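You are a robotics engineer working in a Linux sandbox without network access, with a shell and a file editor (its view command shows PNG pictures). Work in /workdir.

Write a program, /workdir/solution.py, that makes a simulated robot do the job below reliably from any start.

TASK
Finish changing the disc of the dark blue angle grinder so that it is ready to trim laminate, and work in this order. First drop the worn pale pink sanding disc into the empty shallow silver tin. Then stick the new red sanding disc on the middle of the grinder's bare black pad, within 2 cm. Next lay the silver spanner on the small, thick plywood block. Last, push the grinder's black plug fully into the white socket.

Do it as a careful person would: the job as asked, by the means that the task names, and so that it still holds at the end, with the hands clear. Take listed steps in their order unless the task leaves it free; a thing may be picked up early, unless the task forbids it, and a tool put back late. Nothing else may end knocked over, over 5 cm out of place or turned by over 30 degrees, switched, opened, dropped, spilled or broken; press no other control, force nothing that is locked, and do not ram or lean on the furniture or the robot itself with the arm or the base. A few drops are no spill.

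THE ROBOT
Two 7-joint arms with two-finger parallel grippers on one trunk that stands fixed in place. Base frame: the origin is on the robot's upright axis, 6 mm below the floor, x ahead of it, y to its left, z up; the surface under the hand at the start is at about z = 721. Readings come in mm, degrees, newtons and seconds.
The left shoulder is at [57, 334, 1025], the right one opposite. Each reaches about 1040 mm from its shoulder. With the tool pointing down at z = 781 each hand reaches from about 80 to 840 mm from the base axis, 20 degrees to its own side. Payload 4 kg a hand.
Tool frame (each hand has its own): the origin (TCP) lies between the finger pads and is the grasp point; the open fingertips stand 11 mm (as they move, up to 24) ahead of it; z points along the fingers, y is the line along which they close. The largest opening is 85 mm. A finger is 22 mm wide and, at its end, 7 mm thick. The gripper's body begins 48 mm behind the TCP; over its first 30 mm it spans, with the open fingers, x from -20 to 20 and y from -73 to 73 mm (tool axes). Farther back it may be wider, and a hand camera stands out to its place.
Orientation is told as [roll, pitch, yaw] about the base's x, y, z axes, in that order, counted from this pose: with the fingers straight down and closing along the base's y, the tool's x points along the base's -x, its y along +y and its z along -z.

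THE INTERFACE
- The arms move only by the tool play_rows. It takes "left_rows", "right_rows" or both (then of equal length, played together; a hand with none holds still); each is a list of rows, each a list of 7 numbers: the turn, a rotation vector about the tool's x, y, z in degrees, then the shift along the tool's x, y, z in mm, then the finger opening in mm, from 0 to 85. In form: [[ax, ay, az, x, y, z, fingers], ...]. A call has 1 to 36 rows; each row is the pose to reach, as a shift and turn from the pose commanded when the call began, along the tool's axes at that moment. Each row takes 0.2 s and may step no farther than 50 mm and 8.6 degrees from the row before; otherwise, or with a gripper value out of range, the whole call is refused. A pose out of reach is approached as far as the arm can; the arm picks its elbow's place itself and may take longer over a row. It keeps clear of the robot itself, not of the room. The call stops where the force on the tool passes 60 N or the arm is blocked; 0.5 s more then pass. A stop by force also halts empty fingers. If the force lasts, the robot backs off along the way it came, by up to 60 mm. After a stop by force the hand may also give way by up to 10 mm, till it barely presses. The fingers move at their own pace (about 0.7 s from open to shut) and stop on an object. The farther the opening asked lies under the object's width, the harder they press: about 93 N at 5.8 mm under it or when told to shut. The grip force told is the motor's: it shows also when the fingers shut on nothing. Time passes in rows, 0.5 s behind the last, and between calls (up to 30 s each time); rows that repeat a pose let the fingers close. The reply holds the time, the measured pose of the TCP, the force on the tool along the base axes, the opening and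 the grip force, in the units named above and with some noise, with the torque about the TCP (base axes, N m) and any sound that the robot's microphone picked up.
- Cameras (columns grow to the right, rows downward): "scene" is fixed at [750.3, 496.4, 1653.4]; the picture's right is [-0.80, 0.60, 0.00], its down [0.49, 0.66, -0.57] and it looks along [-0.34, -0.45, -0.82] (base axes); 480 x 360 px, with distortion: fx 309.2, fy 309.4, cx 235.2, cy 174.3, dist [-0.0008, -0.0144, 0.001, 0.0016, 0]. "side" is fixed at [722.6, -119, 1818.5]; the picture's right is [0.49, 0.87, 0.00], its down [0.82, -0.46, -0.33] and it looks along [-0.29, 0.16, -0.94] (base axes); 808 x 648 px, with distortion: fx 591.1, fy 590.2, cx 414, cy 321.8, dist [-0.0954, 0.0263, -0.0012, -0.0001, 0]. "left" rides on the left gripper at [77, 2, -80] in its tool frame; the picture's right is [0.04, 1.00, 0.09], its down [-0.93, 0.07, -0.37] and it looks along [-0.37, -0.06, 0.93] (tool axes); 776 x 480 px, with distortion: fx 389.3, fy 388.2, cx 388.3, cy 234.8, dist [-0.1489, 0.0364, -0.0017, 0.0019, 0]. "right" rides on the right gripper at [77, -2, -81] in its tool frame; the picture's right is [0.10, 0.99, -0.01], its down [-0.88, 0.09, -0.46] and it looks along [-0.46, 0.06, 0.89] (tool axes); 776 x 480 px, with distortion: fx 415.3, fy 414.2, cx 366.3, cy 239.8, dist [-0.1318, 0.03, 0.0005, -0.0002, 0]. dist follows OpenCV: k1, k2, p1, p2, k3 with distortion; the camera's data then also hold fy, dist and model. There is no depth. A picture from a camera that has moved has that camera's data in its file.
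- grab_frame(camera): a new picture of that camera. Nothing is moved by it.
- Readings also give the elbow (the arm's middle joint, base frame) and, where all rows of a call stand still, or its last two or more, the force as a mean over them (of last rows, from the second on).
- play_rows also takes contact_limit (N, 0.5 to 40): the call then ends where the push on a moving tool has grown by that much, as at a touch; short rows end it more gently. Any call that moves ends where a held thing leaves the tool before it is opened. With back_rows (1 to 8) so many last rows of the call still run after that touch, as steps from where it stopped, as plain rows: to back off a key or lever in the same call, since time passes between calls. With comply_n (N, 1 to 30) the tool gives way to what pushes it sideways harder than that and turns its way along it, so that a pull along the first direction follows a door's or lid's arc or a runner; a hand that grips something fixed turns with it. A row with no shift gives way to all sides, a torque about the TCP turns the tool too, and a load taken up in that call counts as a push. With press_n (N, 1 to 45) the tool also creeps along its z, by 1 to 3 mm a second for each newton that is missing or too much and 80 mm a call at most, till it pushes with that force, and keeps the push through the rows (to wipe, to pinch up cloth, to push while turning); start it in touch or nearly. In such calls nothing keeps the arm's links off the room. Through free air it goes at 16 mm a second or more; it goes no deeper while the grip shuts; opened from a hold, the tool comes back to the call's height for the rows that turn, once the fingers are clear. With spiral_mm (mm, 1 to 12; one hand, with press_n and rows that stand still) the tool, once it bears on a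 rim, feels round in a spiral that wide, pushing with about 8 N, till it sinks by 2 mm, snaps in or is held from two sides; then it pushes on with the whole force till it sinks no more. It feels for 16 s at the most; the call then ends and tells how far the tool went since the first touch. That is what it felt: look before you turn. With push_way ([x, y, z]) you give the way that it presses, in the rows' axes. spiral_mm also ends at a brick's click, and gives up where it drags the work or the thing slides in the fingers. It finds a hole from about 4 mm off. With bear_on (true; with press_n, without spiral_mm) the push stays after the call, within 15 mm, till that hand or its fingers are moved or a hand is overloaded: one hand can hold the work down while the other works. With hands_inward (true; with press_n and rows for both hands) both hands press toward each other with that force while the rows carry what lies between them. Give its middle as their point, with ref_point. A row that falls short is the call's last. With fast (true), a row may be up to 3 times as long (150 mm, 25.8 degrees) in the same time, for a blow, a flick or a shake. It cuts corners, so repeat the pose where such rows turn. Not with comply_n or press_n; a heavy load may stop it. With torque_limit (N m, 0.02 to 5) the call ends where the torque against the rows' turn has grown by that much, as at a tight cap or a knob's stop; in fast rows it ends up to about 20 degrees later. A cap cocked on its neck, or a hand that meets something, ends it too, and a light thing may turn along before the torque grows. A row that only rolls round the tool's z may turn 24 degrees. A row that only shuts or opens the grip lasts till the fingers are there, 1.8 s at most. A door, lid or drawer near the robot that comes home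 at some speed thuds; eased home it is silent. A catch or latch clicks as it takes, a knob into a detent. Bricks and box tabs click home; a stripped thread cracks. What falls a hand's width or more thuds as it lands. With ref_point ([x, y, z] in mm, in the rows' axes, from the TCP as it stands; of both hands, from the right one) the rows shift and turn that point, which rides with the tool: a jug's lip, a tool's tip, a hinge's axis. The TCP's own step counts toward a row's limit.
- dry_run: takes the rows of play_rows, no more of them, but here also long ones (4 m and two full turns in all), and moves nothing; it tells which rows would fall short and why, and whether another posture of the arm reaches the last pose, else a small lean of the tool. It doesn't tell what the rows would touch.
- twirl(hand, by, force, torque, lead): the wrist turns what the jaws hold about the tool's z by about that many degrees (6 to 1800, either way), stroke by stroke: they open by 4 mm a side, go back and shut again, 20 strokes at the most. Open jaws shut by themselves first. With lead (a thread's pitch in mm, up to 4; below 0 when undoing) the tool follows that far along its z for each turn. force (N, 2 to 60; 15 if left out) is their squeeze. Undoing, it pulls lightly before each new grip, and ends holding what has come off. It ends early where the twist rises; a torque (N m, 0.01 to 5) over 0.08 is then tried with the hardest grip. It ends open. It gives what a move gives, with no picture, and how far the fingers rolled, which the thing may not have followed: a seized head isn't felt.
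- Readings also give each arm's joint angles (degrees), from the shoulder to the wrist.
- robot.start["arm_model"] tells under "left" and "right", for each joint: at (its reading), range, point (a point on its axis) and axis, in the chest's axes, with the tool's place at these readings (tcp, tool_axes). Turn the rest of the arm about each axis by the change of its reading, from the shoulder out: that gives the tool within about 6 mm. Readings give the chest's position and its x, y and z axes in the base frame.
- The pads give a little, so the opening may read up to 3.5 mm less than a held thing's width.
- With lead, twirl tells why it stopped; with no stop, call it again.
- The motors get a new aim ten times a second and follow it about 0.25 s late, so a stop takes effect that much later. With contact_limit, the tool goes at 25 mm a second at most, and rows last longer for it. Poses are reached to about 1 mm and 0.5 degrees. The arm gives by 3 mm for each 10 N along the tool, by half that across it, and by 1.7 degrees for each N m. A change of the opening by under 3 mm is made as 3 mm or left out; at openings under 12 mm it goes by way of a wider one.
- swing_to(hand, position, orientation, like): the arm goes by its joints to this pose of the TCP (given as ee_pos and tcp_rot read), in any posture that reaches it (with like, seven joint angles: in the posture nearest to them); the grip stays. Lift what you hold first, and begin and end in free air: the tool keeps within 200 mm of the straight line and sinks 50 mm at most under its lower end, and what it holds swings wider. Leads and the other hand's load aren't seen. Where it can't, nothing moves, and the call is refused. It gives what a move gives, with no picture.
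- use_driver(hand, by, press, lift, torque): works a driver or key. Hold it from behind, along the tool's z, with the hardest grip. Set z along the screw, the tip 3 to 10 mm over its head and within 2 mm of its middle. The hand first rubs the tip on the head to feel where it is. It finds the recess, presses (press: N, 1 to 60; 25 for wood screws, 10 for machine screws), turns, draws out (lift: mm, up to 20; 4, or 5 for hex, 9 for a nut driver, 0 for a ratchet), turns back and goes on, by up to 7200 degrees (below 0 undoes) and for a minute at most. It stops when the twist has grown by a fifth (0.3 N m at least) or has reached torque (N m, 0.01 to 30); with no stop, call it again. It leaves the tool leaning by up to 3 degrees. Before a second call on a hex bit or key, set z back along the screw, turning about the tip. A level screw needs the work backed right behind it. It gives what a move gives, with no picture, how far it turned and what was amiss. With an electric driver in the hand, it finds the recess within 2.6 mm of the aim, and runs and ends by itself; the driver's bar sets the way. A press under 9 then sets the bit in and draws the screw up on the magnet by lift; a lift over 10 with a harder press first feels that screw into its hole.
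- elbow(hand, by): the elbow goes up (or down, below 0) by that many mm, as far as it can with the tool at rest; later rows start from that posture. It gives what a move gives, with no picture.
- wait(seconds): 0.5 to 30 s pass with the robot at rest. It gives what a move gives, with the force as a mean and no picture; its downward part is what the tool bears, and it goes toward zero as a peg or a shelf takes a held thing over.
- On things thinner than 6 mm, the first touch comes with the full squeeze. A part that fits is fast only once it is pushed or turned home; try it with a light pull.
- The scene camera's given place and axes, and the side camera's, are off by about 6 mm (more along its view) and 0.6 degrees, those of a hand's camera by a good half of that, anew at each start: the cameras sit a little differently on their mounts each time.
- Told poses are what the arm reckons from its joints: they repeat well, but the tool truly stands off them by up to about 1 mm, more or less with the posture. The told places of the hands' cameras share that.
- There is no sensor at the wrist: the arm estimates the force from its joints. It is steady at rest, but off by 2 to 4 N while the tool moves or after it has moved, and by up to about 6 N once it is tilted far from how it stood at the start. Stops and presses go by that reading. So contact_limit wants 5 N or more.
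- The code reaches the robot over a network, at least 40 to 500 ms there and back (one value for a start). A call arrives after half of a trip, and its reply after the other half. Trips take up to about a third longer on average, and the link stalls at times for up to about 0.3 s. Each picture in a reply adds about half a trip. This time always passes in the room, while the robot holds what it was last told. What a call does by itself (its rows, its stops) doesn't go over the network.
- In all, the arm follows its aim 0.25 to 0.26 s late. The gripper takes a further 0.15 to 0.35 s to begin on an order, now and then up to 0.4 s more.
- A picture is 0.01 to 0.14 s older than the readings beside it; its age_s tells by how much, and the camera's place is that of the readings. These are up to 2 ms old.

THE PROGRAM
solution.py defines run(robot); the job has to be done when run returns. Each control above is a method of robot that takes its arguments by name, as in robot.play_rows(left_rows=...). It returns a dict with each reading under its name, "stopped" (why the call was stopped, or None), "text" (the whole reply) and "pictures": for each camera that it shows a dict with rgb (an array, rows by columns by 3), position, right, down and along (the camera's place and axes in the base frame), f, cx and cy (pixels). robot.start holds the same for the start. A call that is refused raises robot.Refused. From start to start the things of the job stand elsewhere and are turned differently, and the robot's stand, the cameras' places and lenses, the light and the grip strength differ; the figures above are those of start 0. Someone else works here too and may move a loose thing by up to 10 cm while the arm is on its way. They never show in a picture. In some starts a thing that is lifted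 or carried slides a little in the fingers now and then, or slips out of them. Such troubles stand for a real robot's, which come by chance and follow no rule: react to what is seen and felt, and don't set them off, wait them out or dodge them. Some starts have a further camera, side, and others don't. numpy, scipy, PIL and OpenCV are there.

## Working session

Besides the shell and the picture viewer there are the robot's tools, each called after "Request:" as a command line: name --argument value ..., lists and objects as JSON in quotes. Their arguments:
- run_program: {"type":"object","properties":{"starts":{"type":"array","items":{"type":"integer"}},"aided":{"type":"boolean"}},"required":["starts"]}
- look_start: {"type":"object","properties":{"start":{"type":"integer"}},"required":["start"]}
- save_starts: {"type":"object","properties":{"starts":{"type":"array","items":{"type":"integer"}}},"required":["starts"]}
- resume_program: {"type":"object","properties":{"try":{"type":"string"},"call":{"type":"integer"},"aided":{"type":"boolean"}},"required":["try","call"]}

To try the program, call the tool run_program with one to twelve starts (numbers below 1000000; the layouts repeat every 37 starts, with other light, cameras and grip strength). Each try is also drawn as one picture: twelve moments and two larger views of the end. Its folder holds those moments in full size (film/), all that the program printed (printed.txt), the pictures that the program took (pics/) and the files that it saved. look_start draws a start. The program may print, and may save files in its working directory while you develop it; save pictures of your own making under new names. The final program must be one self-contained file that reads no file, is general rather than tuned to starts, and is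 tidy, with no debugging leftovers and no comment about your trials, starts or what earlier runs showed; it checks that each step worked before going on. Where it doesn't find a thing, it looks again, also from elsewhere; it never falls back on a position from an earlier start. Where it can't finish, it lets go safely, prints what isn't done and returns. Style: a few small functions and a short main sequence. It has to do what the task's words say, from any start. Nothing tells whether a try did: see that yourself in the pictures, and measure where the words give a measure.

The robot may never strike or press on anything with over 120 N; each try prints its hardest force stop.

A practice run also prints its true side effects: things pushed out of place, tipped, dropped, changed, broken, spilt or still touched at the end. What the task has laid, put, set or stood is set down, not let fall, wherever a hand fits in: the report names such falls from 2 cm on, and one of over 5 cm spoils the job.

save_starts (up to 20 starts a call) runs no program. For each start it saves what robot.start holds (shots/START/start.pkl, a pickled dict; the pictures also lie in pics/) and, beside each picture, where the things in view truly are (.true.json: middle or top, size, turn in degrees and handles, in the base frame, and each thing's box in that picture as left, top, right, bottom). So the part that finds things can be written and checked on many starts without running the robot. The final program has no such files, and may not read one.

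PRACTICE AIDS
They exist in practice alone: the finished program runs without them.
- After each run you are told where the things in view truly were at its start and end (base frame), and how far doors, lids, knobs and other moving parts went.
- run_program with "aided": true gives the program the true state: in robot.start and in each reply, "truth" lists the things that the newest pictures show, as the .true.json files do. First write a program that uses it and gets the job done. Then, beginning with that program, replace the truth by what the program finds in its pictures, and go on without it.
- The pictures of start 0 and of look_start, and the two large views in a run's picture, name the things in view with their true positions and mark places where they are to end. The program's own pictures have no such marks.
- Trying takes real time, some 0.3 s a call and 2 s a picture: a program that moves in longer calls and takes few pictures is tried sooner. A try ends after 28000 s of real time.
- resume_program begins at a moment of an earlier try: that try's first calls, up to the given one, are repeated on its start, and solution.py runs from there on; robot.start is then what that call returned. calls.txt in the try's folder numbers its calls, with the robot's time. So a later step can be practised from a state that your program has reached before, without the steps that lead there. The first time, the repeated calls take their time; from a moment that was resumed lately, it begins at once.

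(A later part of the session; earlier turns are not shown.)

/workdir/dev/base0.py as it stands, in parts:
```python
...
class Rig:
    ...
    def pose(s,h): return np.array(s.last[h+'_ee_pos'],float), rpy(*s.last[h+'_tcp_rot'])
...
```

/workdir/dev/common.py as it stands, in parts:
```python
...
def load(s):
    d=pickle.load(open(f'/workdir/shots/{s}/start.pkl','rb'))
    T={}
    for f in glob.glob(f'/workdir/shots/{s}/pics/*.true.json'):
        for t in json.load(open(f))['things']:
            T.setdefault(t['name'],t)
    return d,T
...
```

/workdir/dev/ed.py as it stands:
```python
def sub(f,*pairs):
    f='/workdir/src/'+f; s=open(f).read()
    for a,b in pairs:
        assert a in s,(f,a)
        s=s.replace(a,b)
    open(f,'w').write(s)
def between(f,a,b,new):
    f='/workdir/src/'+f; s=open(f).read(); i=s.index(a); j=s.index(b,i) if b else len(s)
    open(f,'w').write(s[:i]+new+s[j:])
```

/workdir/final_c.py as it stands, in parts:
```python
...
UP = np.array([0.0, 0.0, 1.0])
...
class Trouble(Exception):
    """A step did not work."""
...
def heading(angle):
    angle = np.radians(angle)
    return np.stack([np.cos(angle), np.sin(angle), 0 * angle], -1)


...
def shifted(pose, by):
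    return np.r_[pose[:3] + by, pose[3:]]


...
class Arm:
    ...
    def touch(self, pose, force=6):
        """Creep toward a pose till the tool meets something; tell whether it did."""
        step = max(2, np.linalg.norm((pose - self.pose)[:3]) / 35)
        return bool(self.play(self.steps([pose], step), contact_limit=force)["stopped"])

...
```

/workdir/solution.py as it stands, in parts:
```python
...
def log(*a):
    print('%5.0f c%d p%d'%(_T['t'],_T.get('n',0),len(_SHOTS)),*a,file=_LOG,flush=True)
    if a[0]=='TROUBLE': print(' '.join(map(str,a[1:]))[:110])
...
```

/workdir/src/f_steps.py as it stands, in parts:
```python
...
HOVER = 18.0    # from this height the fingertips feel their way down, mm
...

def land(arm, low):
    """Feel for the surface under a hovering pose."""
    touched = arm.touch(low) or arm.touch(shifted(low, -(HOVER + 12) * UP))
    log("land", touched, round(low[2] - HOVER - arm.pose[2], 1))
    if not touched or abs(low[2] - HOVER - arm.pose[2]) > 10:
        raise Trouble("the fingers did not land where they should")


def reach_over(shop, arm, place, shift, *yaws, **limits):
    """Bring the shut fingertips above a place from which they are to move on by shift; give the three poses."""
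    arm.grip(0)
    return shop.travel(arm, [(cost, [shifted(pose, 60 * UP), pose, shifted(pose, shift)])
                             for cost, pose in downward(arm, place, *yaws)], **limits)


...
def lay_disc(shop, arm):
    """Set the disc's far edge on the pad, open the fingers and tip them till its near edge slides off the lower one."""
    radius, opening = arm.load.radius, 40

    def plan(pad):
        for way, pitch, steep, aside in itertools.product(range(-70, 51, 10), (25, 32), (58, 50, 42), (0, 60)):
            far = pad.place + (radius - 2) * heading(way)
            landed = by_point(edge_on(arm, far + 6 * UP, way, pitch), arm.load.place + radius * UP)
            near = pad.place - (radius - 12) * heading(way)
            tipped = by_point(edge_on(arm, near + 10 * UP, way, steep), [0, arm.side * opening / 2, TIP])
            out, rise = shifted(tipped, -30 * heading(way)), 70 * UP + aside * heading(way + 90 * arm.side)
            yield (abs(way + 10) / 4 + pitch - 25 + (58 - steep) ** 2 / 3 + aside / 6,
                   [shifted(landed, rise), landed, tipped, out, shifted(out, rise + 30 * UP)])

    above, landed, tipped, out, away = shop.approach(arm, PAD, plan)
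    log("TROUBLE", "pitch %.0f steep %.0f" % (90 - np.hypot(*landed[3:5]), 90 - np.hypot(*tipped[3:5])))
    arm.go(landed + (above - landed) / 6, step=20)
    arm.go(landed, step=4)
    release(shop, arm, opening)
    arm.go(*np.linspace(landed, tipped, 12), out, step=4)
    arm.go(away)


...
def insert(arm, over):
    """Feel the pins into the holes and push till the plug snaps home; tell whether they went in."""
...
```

Request:
resume_program --try "070_start181" --call 91 --aided true

```text
start 181: the program ran to its end; ended at 210 s after 21 calls; force stops 0; side effects: none; picture: runs/072_start181/film.png
truly, at the start (base frame, mm): used sanding disc middle [530.0, -160.0, 831.0], turned 85.0 degrees; shallow tin middle [682.0, -178.0, 741.0], turned 83.0 degrees; new coarse disc middle [537.0, 28.0, 788.0], turned 85.0 degrees; grinder pad face top [737.0, 297.0, 813.0], turned 85.0 degrees; spanner middle [643.0, -24.0, 720.0], turned 53.0 degrees; plywood block middle [420.0, 33.0, 725.0], turned -78.0 degrees; grinder plug middle [445.0, -95.0, 737.0], turned -139.0 degrees; socket middle [369.0, -441.0, 747.0], turned 85.0 degrees; glue spreader middle [685.0, 132.0, 996.0], turned 158.0 degrees; cut-off glue bottle middle [685.0, 132.0, 856.0], turned 133.0 degrees; small wax polish tin middle [537.0, 28.0, 752.0], turned 85.0 degrees; wood stain tin middle [551.0, -156.0, 773.0], turned 85.0 degrees; claw hammer middle [536.0, -455.0, 731.0], turned 92.0 degrees; grinder switch middle [640.0, 272.0, 746.0], slid to 0.0 (shut 0.0, open 11.0); amber screw tub middle [689.0, -306.0, 755.0], turned 52.0 degrees; angle grinder middle [621.0, 306.0, 752.0], turned -5.0 degrees
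truly, at the end (base frame, mm): used sanding disc middle [684.0, -183.0, 721.0], turned 56.0 degrees; shallow tin middle [682.0, -178.0, 741.0], turned 83.0 degrees; new coarse disc middle [735.0, 296.0, 814.0], turned 126.0 degrees; grinder pad face top [737.0, 297.0, 813.0], turned 85.0 degrees; spanner middle [643.0, -24.0, 720.0], turned 53.0 degrees; plywood block middle [420.0, 33.0, 725.0], turned -78.0 degrees; grinder plug middle [445.0, -95.0, 737.0], turned -139.0 degrees; socket middle [369.0, -441.0, 747.0], turned 85.0 degrees; grinder pad middle [737.0, 297.0, 807.0], turned to -0.0 degrees (shut 0.0, open 360.0); glue spreader middle [685.0, 132.0, 996.0], turned 158.0 degrees; angle grinder middle [621.0, 306.0, 752.0], turned -5.0 degrees; cut-off glue bottle middle [685.0, 132.0, 856.0], turned 133.0 degrees; grinder switch middle [640.0, 272.0, 746.0], slid to 0.0 (shut 0.0, open 11.0); flat file middle [726.0, 380.0, 719.0], turned -179.0 degrees; laminate chip middle [801.0, 209.0, 717.0], turned 83.0 degrees; laminate chip middle [771.0, 137.0, 717.0], turned -110.0 degrees
truly, parts that move: grinder switch slides from 0 (shut) to 11 (open) mm: 0 at the start, 0 to 0 on the way, 0 at the end; grinder pad turns from 0 (shut) to 360 (open) degrees: 0 at the start, 0 to 0 on the way, -0 at the end
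[708.2 301.3 931.9 -10.7 -56.8  79.7] pitch 32.0
go [-5.  1. 96.] tilt 25 tip [-16.9   6.3 102.3] 1.2
pitch 25 steep 58
go [-5.  1. 38.] tilt 25 tip [-16.5   6.2  44.9] 1.2
go [-5.  1. 26.] tilt 25 tip [-15.9   6.   32.9] 1.2
grip [-11.   3.  15.] tilt 17 tip [-15.9   5.9  33.2] 40.2
go [-9.  2. 15.] tilt 17 tip [-16.6   5.4  29.9] 40.2
go [-7.  2. 15.] tilt 17 tip [-15.7   6.   25.9] 40.2
go [-4.  1. 15.] tilt 17 tip [-16.5   7.6  22. ] 40.2
go [-1. -1. 13.] tilt 15 tip [-17.9   6.2  18.4] 40.2
go [-2. -1.  1.] tilt 0 tip [-45.6  16.7  18.6] 40.2
go [-2. -1.  1.] tilt 0 tip [-45.9  17.6 118.9] 40.2
```

```bash
cd /workdir/dev && sed -i 's/near = pad.place - (radius - 12)/near = pad.place - (radius - 8)/' ../src/f_steps.py && timeout 575 bash ff.sh > /dev/null; cat /tmp/f1 /tmp/f2 | grep -o "^[0-9]* rows\|lay_dis[^|]*\|Not done.*" | tr '\n' ' ' | sed 's/ rows//g; s/lay_dis //g; s/!pitch/p/g; s/steep \([0-9]*\)/s\1;/g'
```

```text
0 p 25 s58; 1 p 25 s58; 2 p 25 s58; 3 p 25 s58; 4 p 25 s58; 5 p 25 s58; 6 p 25 s58; 7 p 25 s58; 8 p 25 s58; 9 p 25 s58; 10 p 32 s58; 11 140 g-0 (12) p9 p 32 s58; 12 p 25 s58; 13 p 25 s58; 14 p 32 s58; 15 p 25 s58; 16 p 25 s58; 17 p 25 s58; 18 p 32 s58; 19 p 25 s58; 20 p 32 s58; 21 p 32 s58; 22 p 25 s58; 23 p 32 s58; 24 p 32 s58; 25 p 25 s58; 26 p 32 s58; 27 p 25 s58; 28 p 25 s58; 29 p 25 s58; 30 p 25 s58; 31 p 25 s58; 32 p 25 s58; 33 p 32 s58; 34 p 32 s58; 35 p 25 s58; 36 p 25 s58; 
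```

```bash
cd /workdir/dev && python3 - <<'E'
import sys; sys.path.insert(0,'/workdir/dev')
from ed import *
sub('f_steps.py',('(25, 32), (58, 50, 42), (0, 60)','(25, 32, 40), (58, 48), (0, 60)'),
('far = pad.place + (radius - 2) * heading(way)','far = pad.place + (radius - max(2, pitch - 30)) * heading(way)'),
('(58 - steep) ** 2 / 3','5 * (58 - steep)'))
E
OMP_NUM_THREADS=1 python3 fake.py 11 34 4 10 18 | grep -o "^[0-9]* rows\|lay_dis[^|]*\|Not done.*" | tr '\n' ' '; cd ..; python3 dev/build.py
```

```text
11 rows lay_dis 132 g4 (12) p15 lay_dis !pitch 40 steep 58 34 rows lay_dis !pitch 32 steep 58 4 rows lay_dis !pitch 25 steep 58 10 rows lay_dis !pitch 32 steep 58 18 rows lay_dis !pitch 32 steep 58 1358 lines
```

Request:
run_program --starts '[181,122,91,145]'

```text
start 181: the program ran to its end; ended at 473 s after 193 calls; force stops 0; side effects: none; picture: runs/073_start181/film.png
truly, at the start (base frame, mm): used sanding disc middle [530.0, -160.0, 831.0], turned 85.0 degrees; shallow tin middle [682.0, -178.0, 741.0], turned 83.0 degrees; new coarse disc middle [537.0, 28.0, 788.0], turned 85.0 degrees; grinder pad face top [737.0, 297.0, 813.0], turned 85.0 degrees; spanner middle [643.0, -24.0, 720.0], turned 53.0 degrees; plywood block middle [420.0, 33.0, 725.0], turned -78.0 degrees; grinder plug middle [445.0, -95.0, 737.0], turned -139.0 degrees; socket middle [369.0, -441.0, 747.0], turned 85.0 degrees; glue spreader middle [685.0, 132.0, 996.0], turned 158.0 degrees; cut-off glue bottle middle [685.0, 132.0, 856.0], turned 133.0 degrees; small wax polish tin middle [537.0, 28.0, 752.0], turned 85.0 degrees; wood stain tin middle [551.0, -156.0, 773.0], turned 85.0 degrees; claw hammer middle [536.0, -455.0, 731.0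], turned 92.0 degrees; grinder switch middle [640.0, 272.0, 746.0], slid to 0.0 (shut 0.0, open 11.0); amber screw tub middle [689.0, -306.0, 755.0], turned 52.0 degrees; angle grinder middle [621.0, 306.0, 752.0], turned -5.0 degrees
truly, at the end (base frame, mm): used sanding disc middle [685.0, -181.0, 721.0], turned 57.0 degrees; shallow tin middle [682.0, -178.0, 741.0], turned 83.0 degrees; new coarse disc middle [743.0, 305.0, 814.0], turned 70.0 degrees; grinder pad face top [737.0, 297.0, 813.0], turned 87.0 degrees; spanner middle [419.0, 37.0, 738.0], turned 103.0 degrees; plywood block middle [421.0, 32.0, 725.0], turned -78.0 degrees; grinder plug middle [369.0, -441.0, 761.0], turned -95.0 degrees; socket middle [369.0, -441.0, 747.0], turned 85.0 degrees; claw hammer middle [536.0, -455.0, 731.0], turned 92.0 degrees
truly, parts that move: grinder switch slides from 0 (shut) to 11 (open) mm: 0 at the start, 0 to 0 on the way, 0 at the end; grinder pad turns from 0 (shut) to 360 (open) degrees: 0 at the start, -0.4 to 2.4 on the way, 1.4 at the end
pitch 25 steep 58

start 122: the program ran to its end; ended at 494 s after 198 calls; force stops 0; side effects: none; picture: runs/073_start122/film.png
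truly, at the start (base frame, mm): used sanding disc middle [509.0, -19.0, 824.0], turned 89.0 degrees; shallow tin middle [742.0, -42.0, 736.0], turned 168.0 degrees; new coarse disc middle [503.0, 165.0, 779.0], turned 89.0 degrees; grinder pad face top [681.0, 441.0, 807.0], turned 89.0 degrees; spanner middle [646.0, 126.0, 715.0], turned 81.0 degrees; plywood block middle [402.0, 206.0, 721.0], turned 90.0 degrees; grinder plug middle [462.0, -114.0, 727.0], turned 133.0 degrees; socket middle [369.0, -305.0, 741.0], turned 89.0 degrees; glue spreader middle [610.0, 340.0, 973.0], turned 152.0 degrees; cut-off glue bottle middle [610.0, 340.0, 842.0], turned 127.0 degrees; small wax polish tin middle [503.0, 165.0, 745.0], turned 89.0 degrees; wood stain tin middle [529.0, -14.0, 768.0], turned 89.0 degrees; claw hammer middle [533.0, -308.0, 725.0], turned 96.0 degrees; grinder switch middle [589.0, 411.0, 740.0], slid to 0.0 (shut 0.0, open 10.0); grinder pad middle [681.0, 441.0, 801.0], turned to 0.0 degrees (shut 0.0, open 360.0); angle grinder middle [567.0, 443.0, 746.0], turned -1.0 degrees
truly, at the end (base frame, mm): used sanding disc middle [747.0, -42.0, 716.0], turned 49.0 degrees; shallow tin middle [742.0, -42.0, 736.0], turned 168.0 degrees; new coarse disc middle [675.0, 447.0, 807.0], turned 6.0 degrees; grinder pad face top [681.0, 441.0, 807.0], turned 87.0 degrees; spanner middle [401.0, 205.0, 733.0], turned 91.0 degrees; plywood block middle [402.0, 206.0, 721.0], turned 90.0 degrees; grinder plug middle [369.0, -305.0, 755.0], turned 89.0 degrees; socket middle [369.0, -305.0, 741.0], turned 89.0 degrees; glue spreader middle [610.0, 340.0, 973.0], turned 152.0 degrees; cut-off glue bottle middle [610.0, 340.0, 842.0], turned 127.0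 degrees; grinder pad middle [681.0, 441.0, 801.0], turned to -2.0 degrees (shut 0.0, open 360.0); angle grinder middle [567.0, 443.0, 746.0], turned -1.0 degrees; grinder switch middle [589.0, 411.0, 740.0], slid to 0.0 (shut 0.0, open 10.0)
truly, parts that move: grinder switch slides from 0 (shut) to 10 (open) mm: 0 at the start, 0 to 0 on the way, 0 at the end; grinder pad turns from 0 (shut) to 360 (open) degrees: 0 at the start, -3.6 to 0 on the way, -2 at the end
pitch 40 steep 58
spanner stopped in row 6 (left hand): the held thing left the tool; the commanded pose is now the measured one

start 91: the program ran to its end; ended at 264 s after 109 calls; force stops 0; side effects: none; picture: runs/073_start91/film.png
truly, at the start (base frame, mm): used sanding disc middle [535.0, -111.0, 830.0], turned 88.0 degrees; shallow tin middle [789.0, 7.0, 740.0], turned -125.0 degrees; new coarse disc middle [532.0, 77.0, 784.0], turned 88.0 degrees; grinder pad face top [720.0, 355.0, 812.0], turned 88.0 degrees; spanner middle [637.0, -6.0, 719.0], turned 94.0 degrees; plywood block middle [439.0, 229.0, 724.0], turned 90.0 degrees; grinder plug middle [439.0, -66.0, 736.0], turned 179.0 degrees; socket middle [386.0, -400.0, 746.0], turned 88.0 degrees; glue spreader middle [726.0, 231.0, 969.0], turned 122.0 degrees; wood stain tin middle [555.0, -107.0, 772.0], turned 88.0 degrees; cut-off glue bottle middle [726.0, 231.0, 842.0], turned 97.0 degrees; claw hammer middle [554.0, -407.0, 730.0], turned 95.0 degrees; small wax polish tin middle [532.0, 77.0, 750.0], turned 88.0 degrees; grinder switch middle [625.0, 326.0, 744.0], slid to 0.0 (shut 0.0, open 11.0); grinder cord middle [411.0, 313.0, 718.0]; angle grinder middle [604.0, 359.0, 751.0],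 turned -2.0 degrees
truly, at the end (base frame, mm): used sanding disc middle [787.0, 10.0, 720.0], turned 90.0 degrees; shallow tin middle [789.0, 7.0, 740.0], turned -125.0 degrees; new coarse disc middle [714.0, 354.0, 813.0], turned 68.0 degrees; grinder pad face top [720.0, 355.0, 812.0], turned 88.0 degrees; spanner middle [637.0, -6.0, 719.0], turned 94.0 degrees; plywood block middle [439.0, 229.0, 724.0], turned 90.0 degrees; grinder plug middle [439.0, -66.0, 736.0], turned 179.0 degrees; socket middle [386.0, -400.0, 746.0], turned 88.0 degrees; glue spreader middle [726.0, 231.0, 969.0], turned 122.0 degrees
truly, parts that move: grinder switch slides from 0 (shut) to 11 (open) mm: 0 at the start, 0 to 0 on the way, 0 at the end; grinder pad turns from 0 (shut) to 360 (open) degrees: 0 at the start, 0 to 0 on the way, 0 at the end
pitch 25 steep 58
Not done: new disc onto the pad, spanner onto the block, plug into the socket (the fingers did not land where they should).

start 145: the program ran to its end; ended at 512 s after 191 calls; force stops 0; side effects: none; picture: runs/073_start145/film.png
truly, at the start (base frame, mm): used sanding disc middle [529.0, -202.0, 832.0], turned 85.0 degrees; shallow tin middle [766.0, -244.0, 742.0], turned 68.0 degrees; new coarse disc middle [537.0, -13.0, 788.0], turned 85.0 degrees; grinder pad face top [740.0, 256.0, 814.0], turned 85.0 degrees; spanner middle [773.0, -48.0, 720.0], turned -4.0 degrees; plywood block middle [423.0, 89.0, 725.0], turned 100.0 degrees; grinder plug middle [404.0, -187.0, 738.0], turned 137.0 degrees; socket middle [364.0, -483.0, 747.0], turned 85.0 degrees; glue spreader middle [638.0, 140.0, 997.0], turned 110.0 degrees; cut-off glue bottle middle [638.0, 140.0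, 856.0], turned 85.0 degrees; claw hammer middle [530.0, -499.0, 731.0], turned 92.0 degrees; amber screw tub middle [674.0, -392.0, 755.0], turned 79.0 degrees; laminate chip middle [624.0, -420.0, 717.0], turned -176.0 degrees; wood stain tin middle [549.0, -198.0, 774.0], turned 85.0 degrees; grinder switch middle [643.0, 232.0, 746.0], slid to 0.0 (shut 0.0, open 11.0); small wax polish tin middle [537.0, -13.0, 752.0], turned 85.0 degrees
truly, at the end (base frame, mm): used sanding disc middle [766.0, -244.0, 721.0], turned 105.0 degrees; shallow tin middle [766.0, -244.0, 742.0], turned 68.0 degrees; new coarse disc middle [746.0, 250.0, 815.0], turned 115.0 degrees; grinder pad face top [740.0, 256.0, 814.0], turned 85.0 degrees; spanner middle [422.0, 86.0, 737.0], turned 101.0 degrees; plywood block middle [423.0, 89.0, 725.0], turned 100.0 degrees; grinder plug middle [364.0, -483.0, 761.0], turned 85.0 degrees; socket middle [364.0, -483.0, 747.0], turned 85.0 degrees; glue spreader middle [638.0, 140.0, 997.0], turned 110.0 degrees; claw hammer middle [530.0, -499.0, 731.0], turned 92.0 degrees
truly, parts that move: grinder switch slides from 0 (shut) to 11 (open) mm: 0 at the start, 0 to 0 on the way, 0 at the end; grinder pad turns from 0 (shut) to 360 (open) degrees: -0 at the start, -0.1 to -0 on the way, -0.1 at the end
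pitch 32 steep 58
```

```bash
cd /workdir && for s in 91 181 122 145; do echo == $s; grep -v " find \|flips\|holes" runs/073_start$s/log.txt | grep -A11 "TROUBLE pitch" | tail -n +5 | cut -c1-210; done
```

```text
== 91
  240 c103 p35 on pad [-5.2 -0.8  3.3]
  240 c103 p35 centred 5 6 0.18
  242 c104 p35 choose left [716. 357. 930. -10.   6. 240.] cost 34 gap 14 (18) play 13
  255 c107 p35    . left [716.5 357.4 917.9 -10.6   6.  239.9] w 0.0 F [-0.3, 0.4, 0.4]  stopped in row 8 (left hand): the force on the tool changed by as much as was asked; the commanded pose now lies on the r
  255 c107 p35 land True -78.1
  255 c107 p35 choose left [ 420.  480. 1140.    0.   -0.   70.] cost 0 gap 28 (18) play 25
== 181
  223 c103 p35 on pad [10.5 18.   5. ]
  226 c104 p35 choose left [783. 373. 891.  10.  -6.  60.] cost 19 gap 38 (15) play 20
  240 c109 p35 choose left [679. 314. 988.   0.  -5.   0.] cost 62 gap 1 (8) play 19
  244 c111 p36 choose left [703. 273. 991. -16.  -9. 120.] cost 44 gap 23 (18) play 38
  250 c113 p37 choose left [ 770.  322. 1000.    3.   -9.  200.] cost 48 gap 36 (18) play 17
  254 c115 p38 centred 10 19 0.06
  257 c116 p38 choose left [744. 304. 928.   0.  -0. 180.] cost 1 gap 18 (14) play 18
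  270 c119 p38    . left [744.  304.3 838.6  -0.   -0.1 179.8] w 0.0 F [0.7, -0.6, 0.9]  stopped in row 12 (left hand): the force on the tool changed by as much as was asked; the commanded pose now lies on the 
== 122
  234 c103 p35 on pad [-5.9  4.2  3.6]
  234 c103 p35 centred 7 8 0.35
  236 c104 p35 choose left [677. 451. 924. -10.   6. 240.] cost 20 gap 18 (18) play 22
  251 c107 p35    . left [677.1 451.  833.2 -10.3   6.5 239.7] w 0.0 F [-1.9, 3.4, 0.4]  stopped in row 13 (left hand): the force on the tool changed by as much as was asked; the commanded pose now lies on the 
  251 c107 p35 land True 0.8
  255 c109 p35    . left [687.5 453.9 827.1  -9.7   3.8 239.5] w 0.0 F [2.8, 3.0, 33.6] click 
  255 c109 p35 pressed [ 10.10744215   2.84113695 -24.89331241   0.66582247  -2.21260781  -0.54677243]
  256 c110 p35 choose left [ 420.  480. 1140.    0.   -0.   70.] cost 23 gap 20 (18) play 5
== 145
  276 c105 p34 choose left [ 759.  194. 1020.   -0.  -19.  180.] cost 41 gap 30 (18) play 34
  282 c107 p35 on pad [ 4.7 -4.9  2.4]
  282 c107 p35 centred 7 8 0.26
  285 c108 p35 choose left [746. 252. 928.   0.  -0. 180.] cost 3 gap 16 (18) play 13
  299 c111 p35    . left [746.5 251.6 839.5  -0.    0.1 180.1] w 0.0 F [0.0, 0.2, 1.6]  stopped in row 12 (left hand): the force on the tool changed by as much as was asked; the commanded pose now lies on the r
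  299 c111 p35 land True -1.5
  303 c113 p35    . left [755.6 250.7 834.7  -0.3  -1.8 180.1] w 0.0 F [2.3, -2.5, 34.1] click 
  303 c113 p35 pressed [  9.25366187  -1.01018586 -21.27874892  -0.29690733  -1.80050449   0.09528721]
```

```bash
cd /workdir/dev && python3 - <<'E'
import sys; sys.path.insert(0,'/workdir/dev')
from ed import *
between('f_steps.py','def land(','def reach_over(','''def land(arm, low):
    """Feel for the surface under a hovering pose, more firmly if noise in the force stops the tool too soon."""
    for force in (6, 8, 10):
        touched = arm.touch(low, force) or arm.touch(shifted(low, -(HOVER + 12) * UP), force)
        log("land", touched, round(low[2] - HOVER - arm.pose[2], 1))
        if arm.load and arm.width < 0.4:
            raise Trouble(f"the {arm.load.kind.name} slipped out")
        if touched and abs(low[2] - HOVER - arm.pose[2]) < 10:
            return
    raise Trouble("the fingers did not land where they should")


''')
sub('f_steps.py',('log("TROUBLE", "pitch','log("lay", "pitch'))
E
cd ..; python3 dev/build.py
```

```text
1362 lines
```

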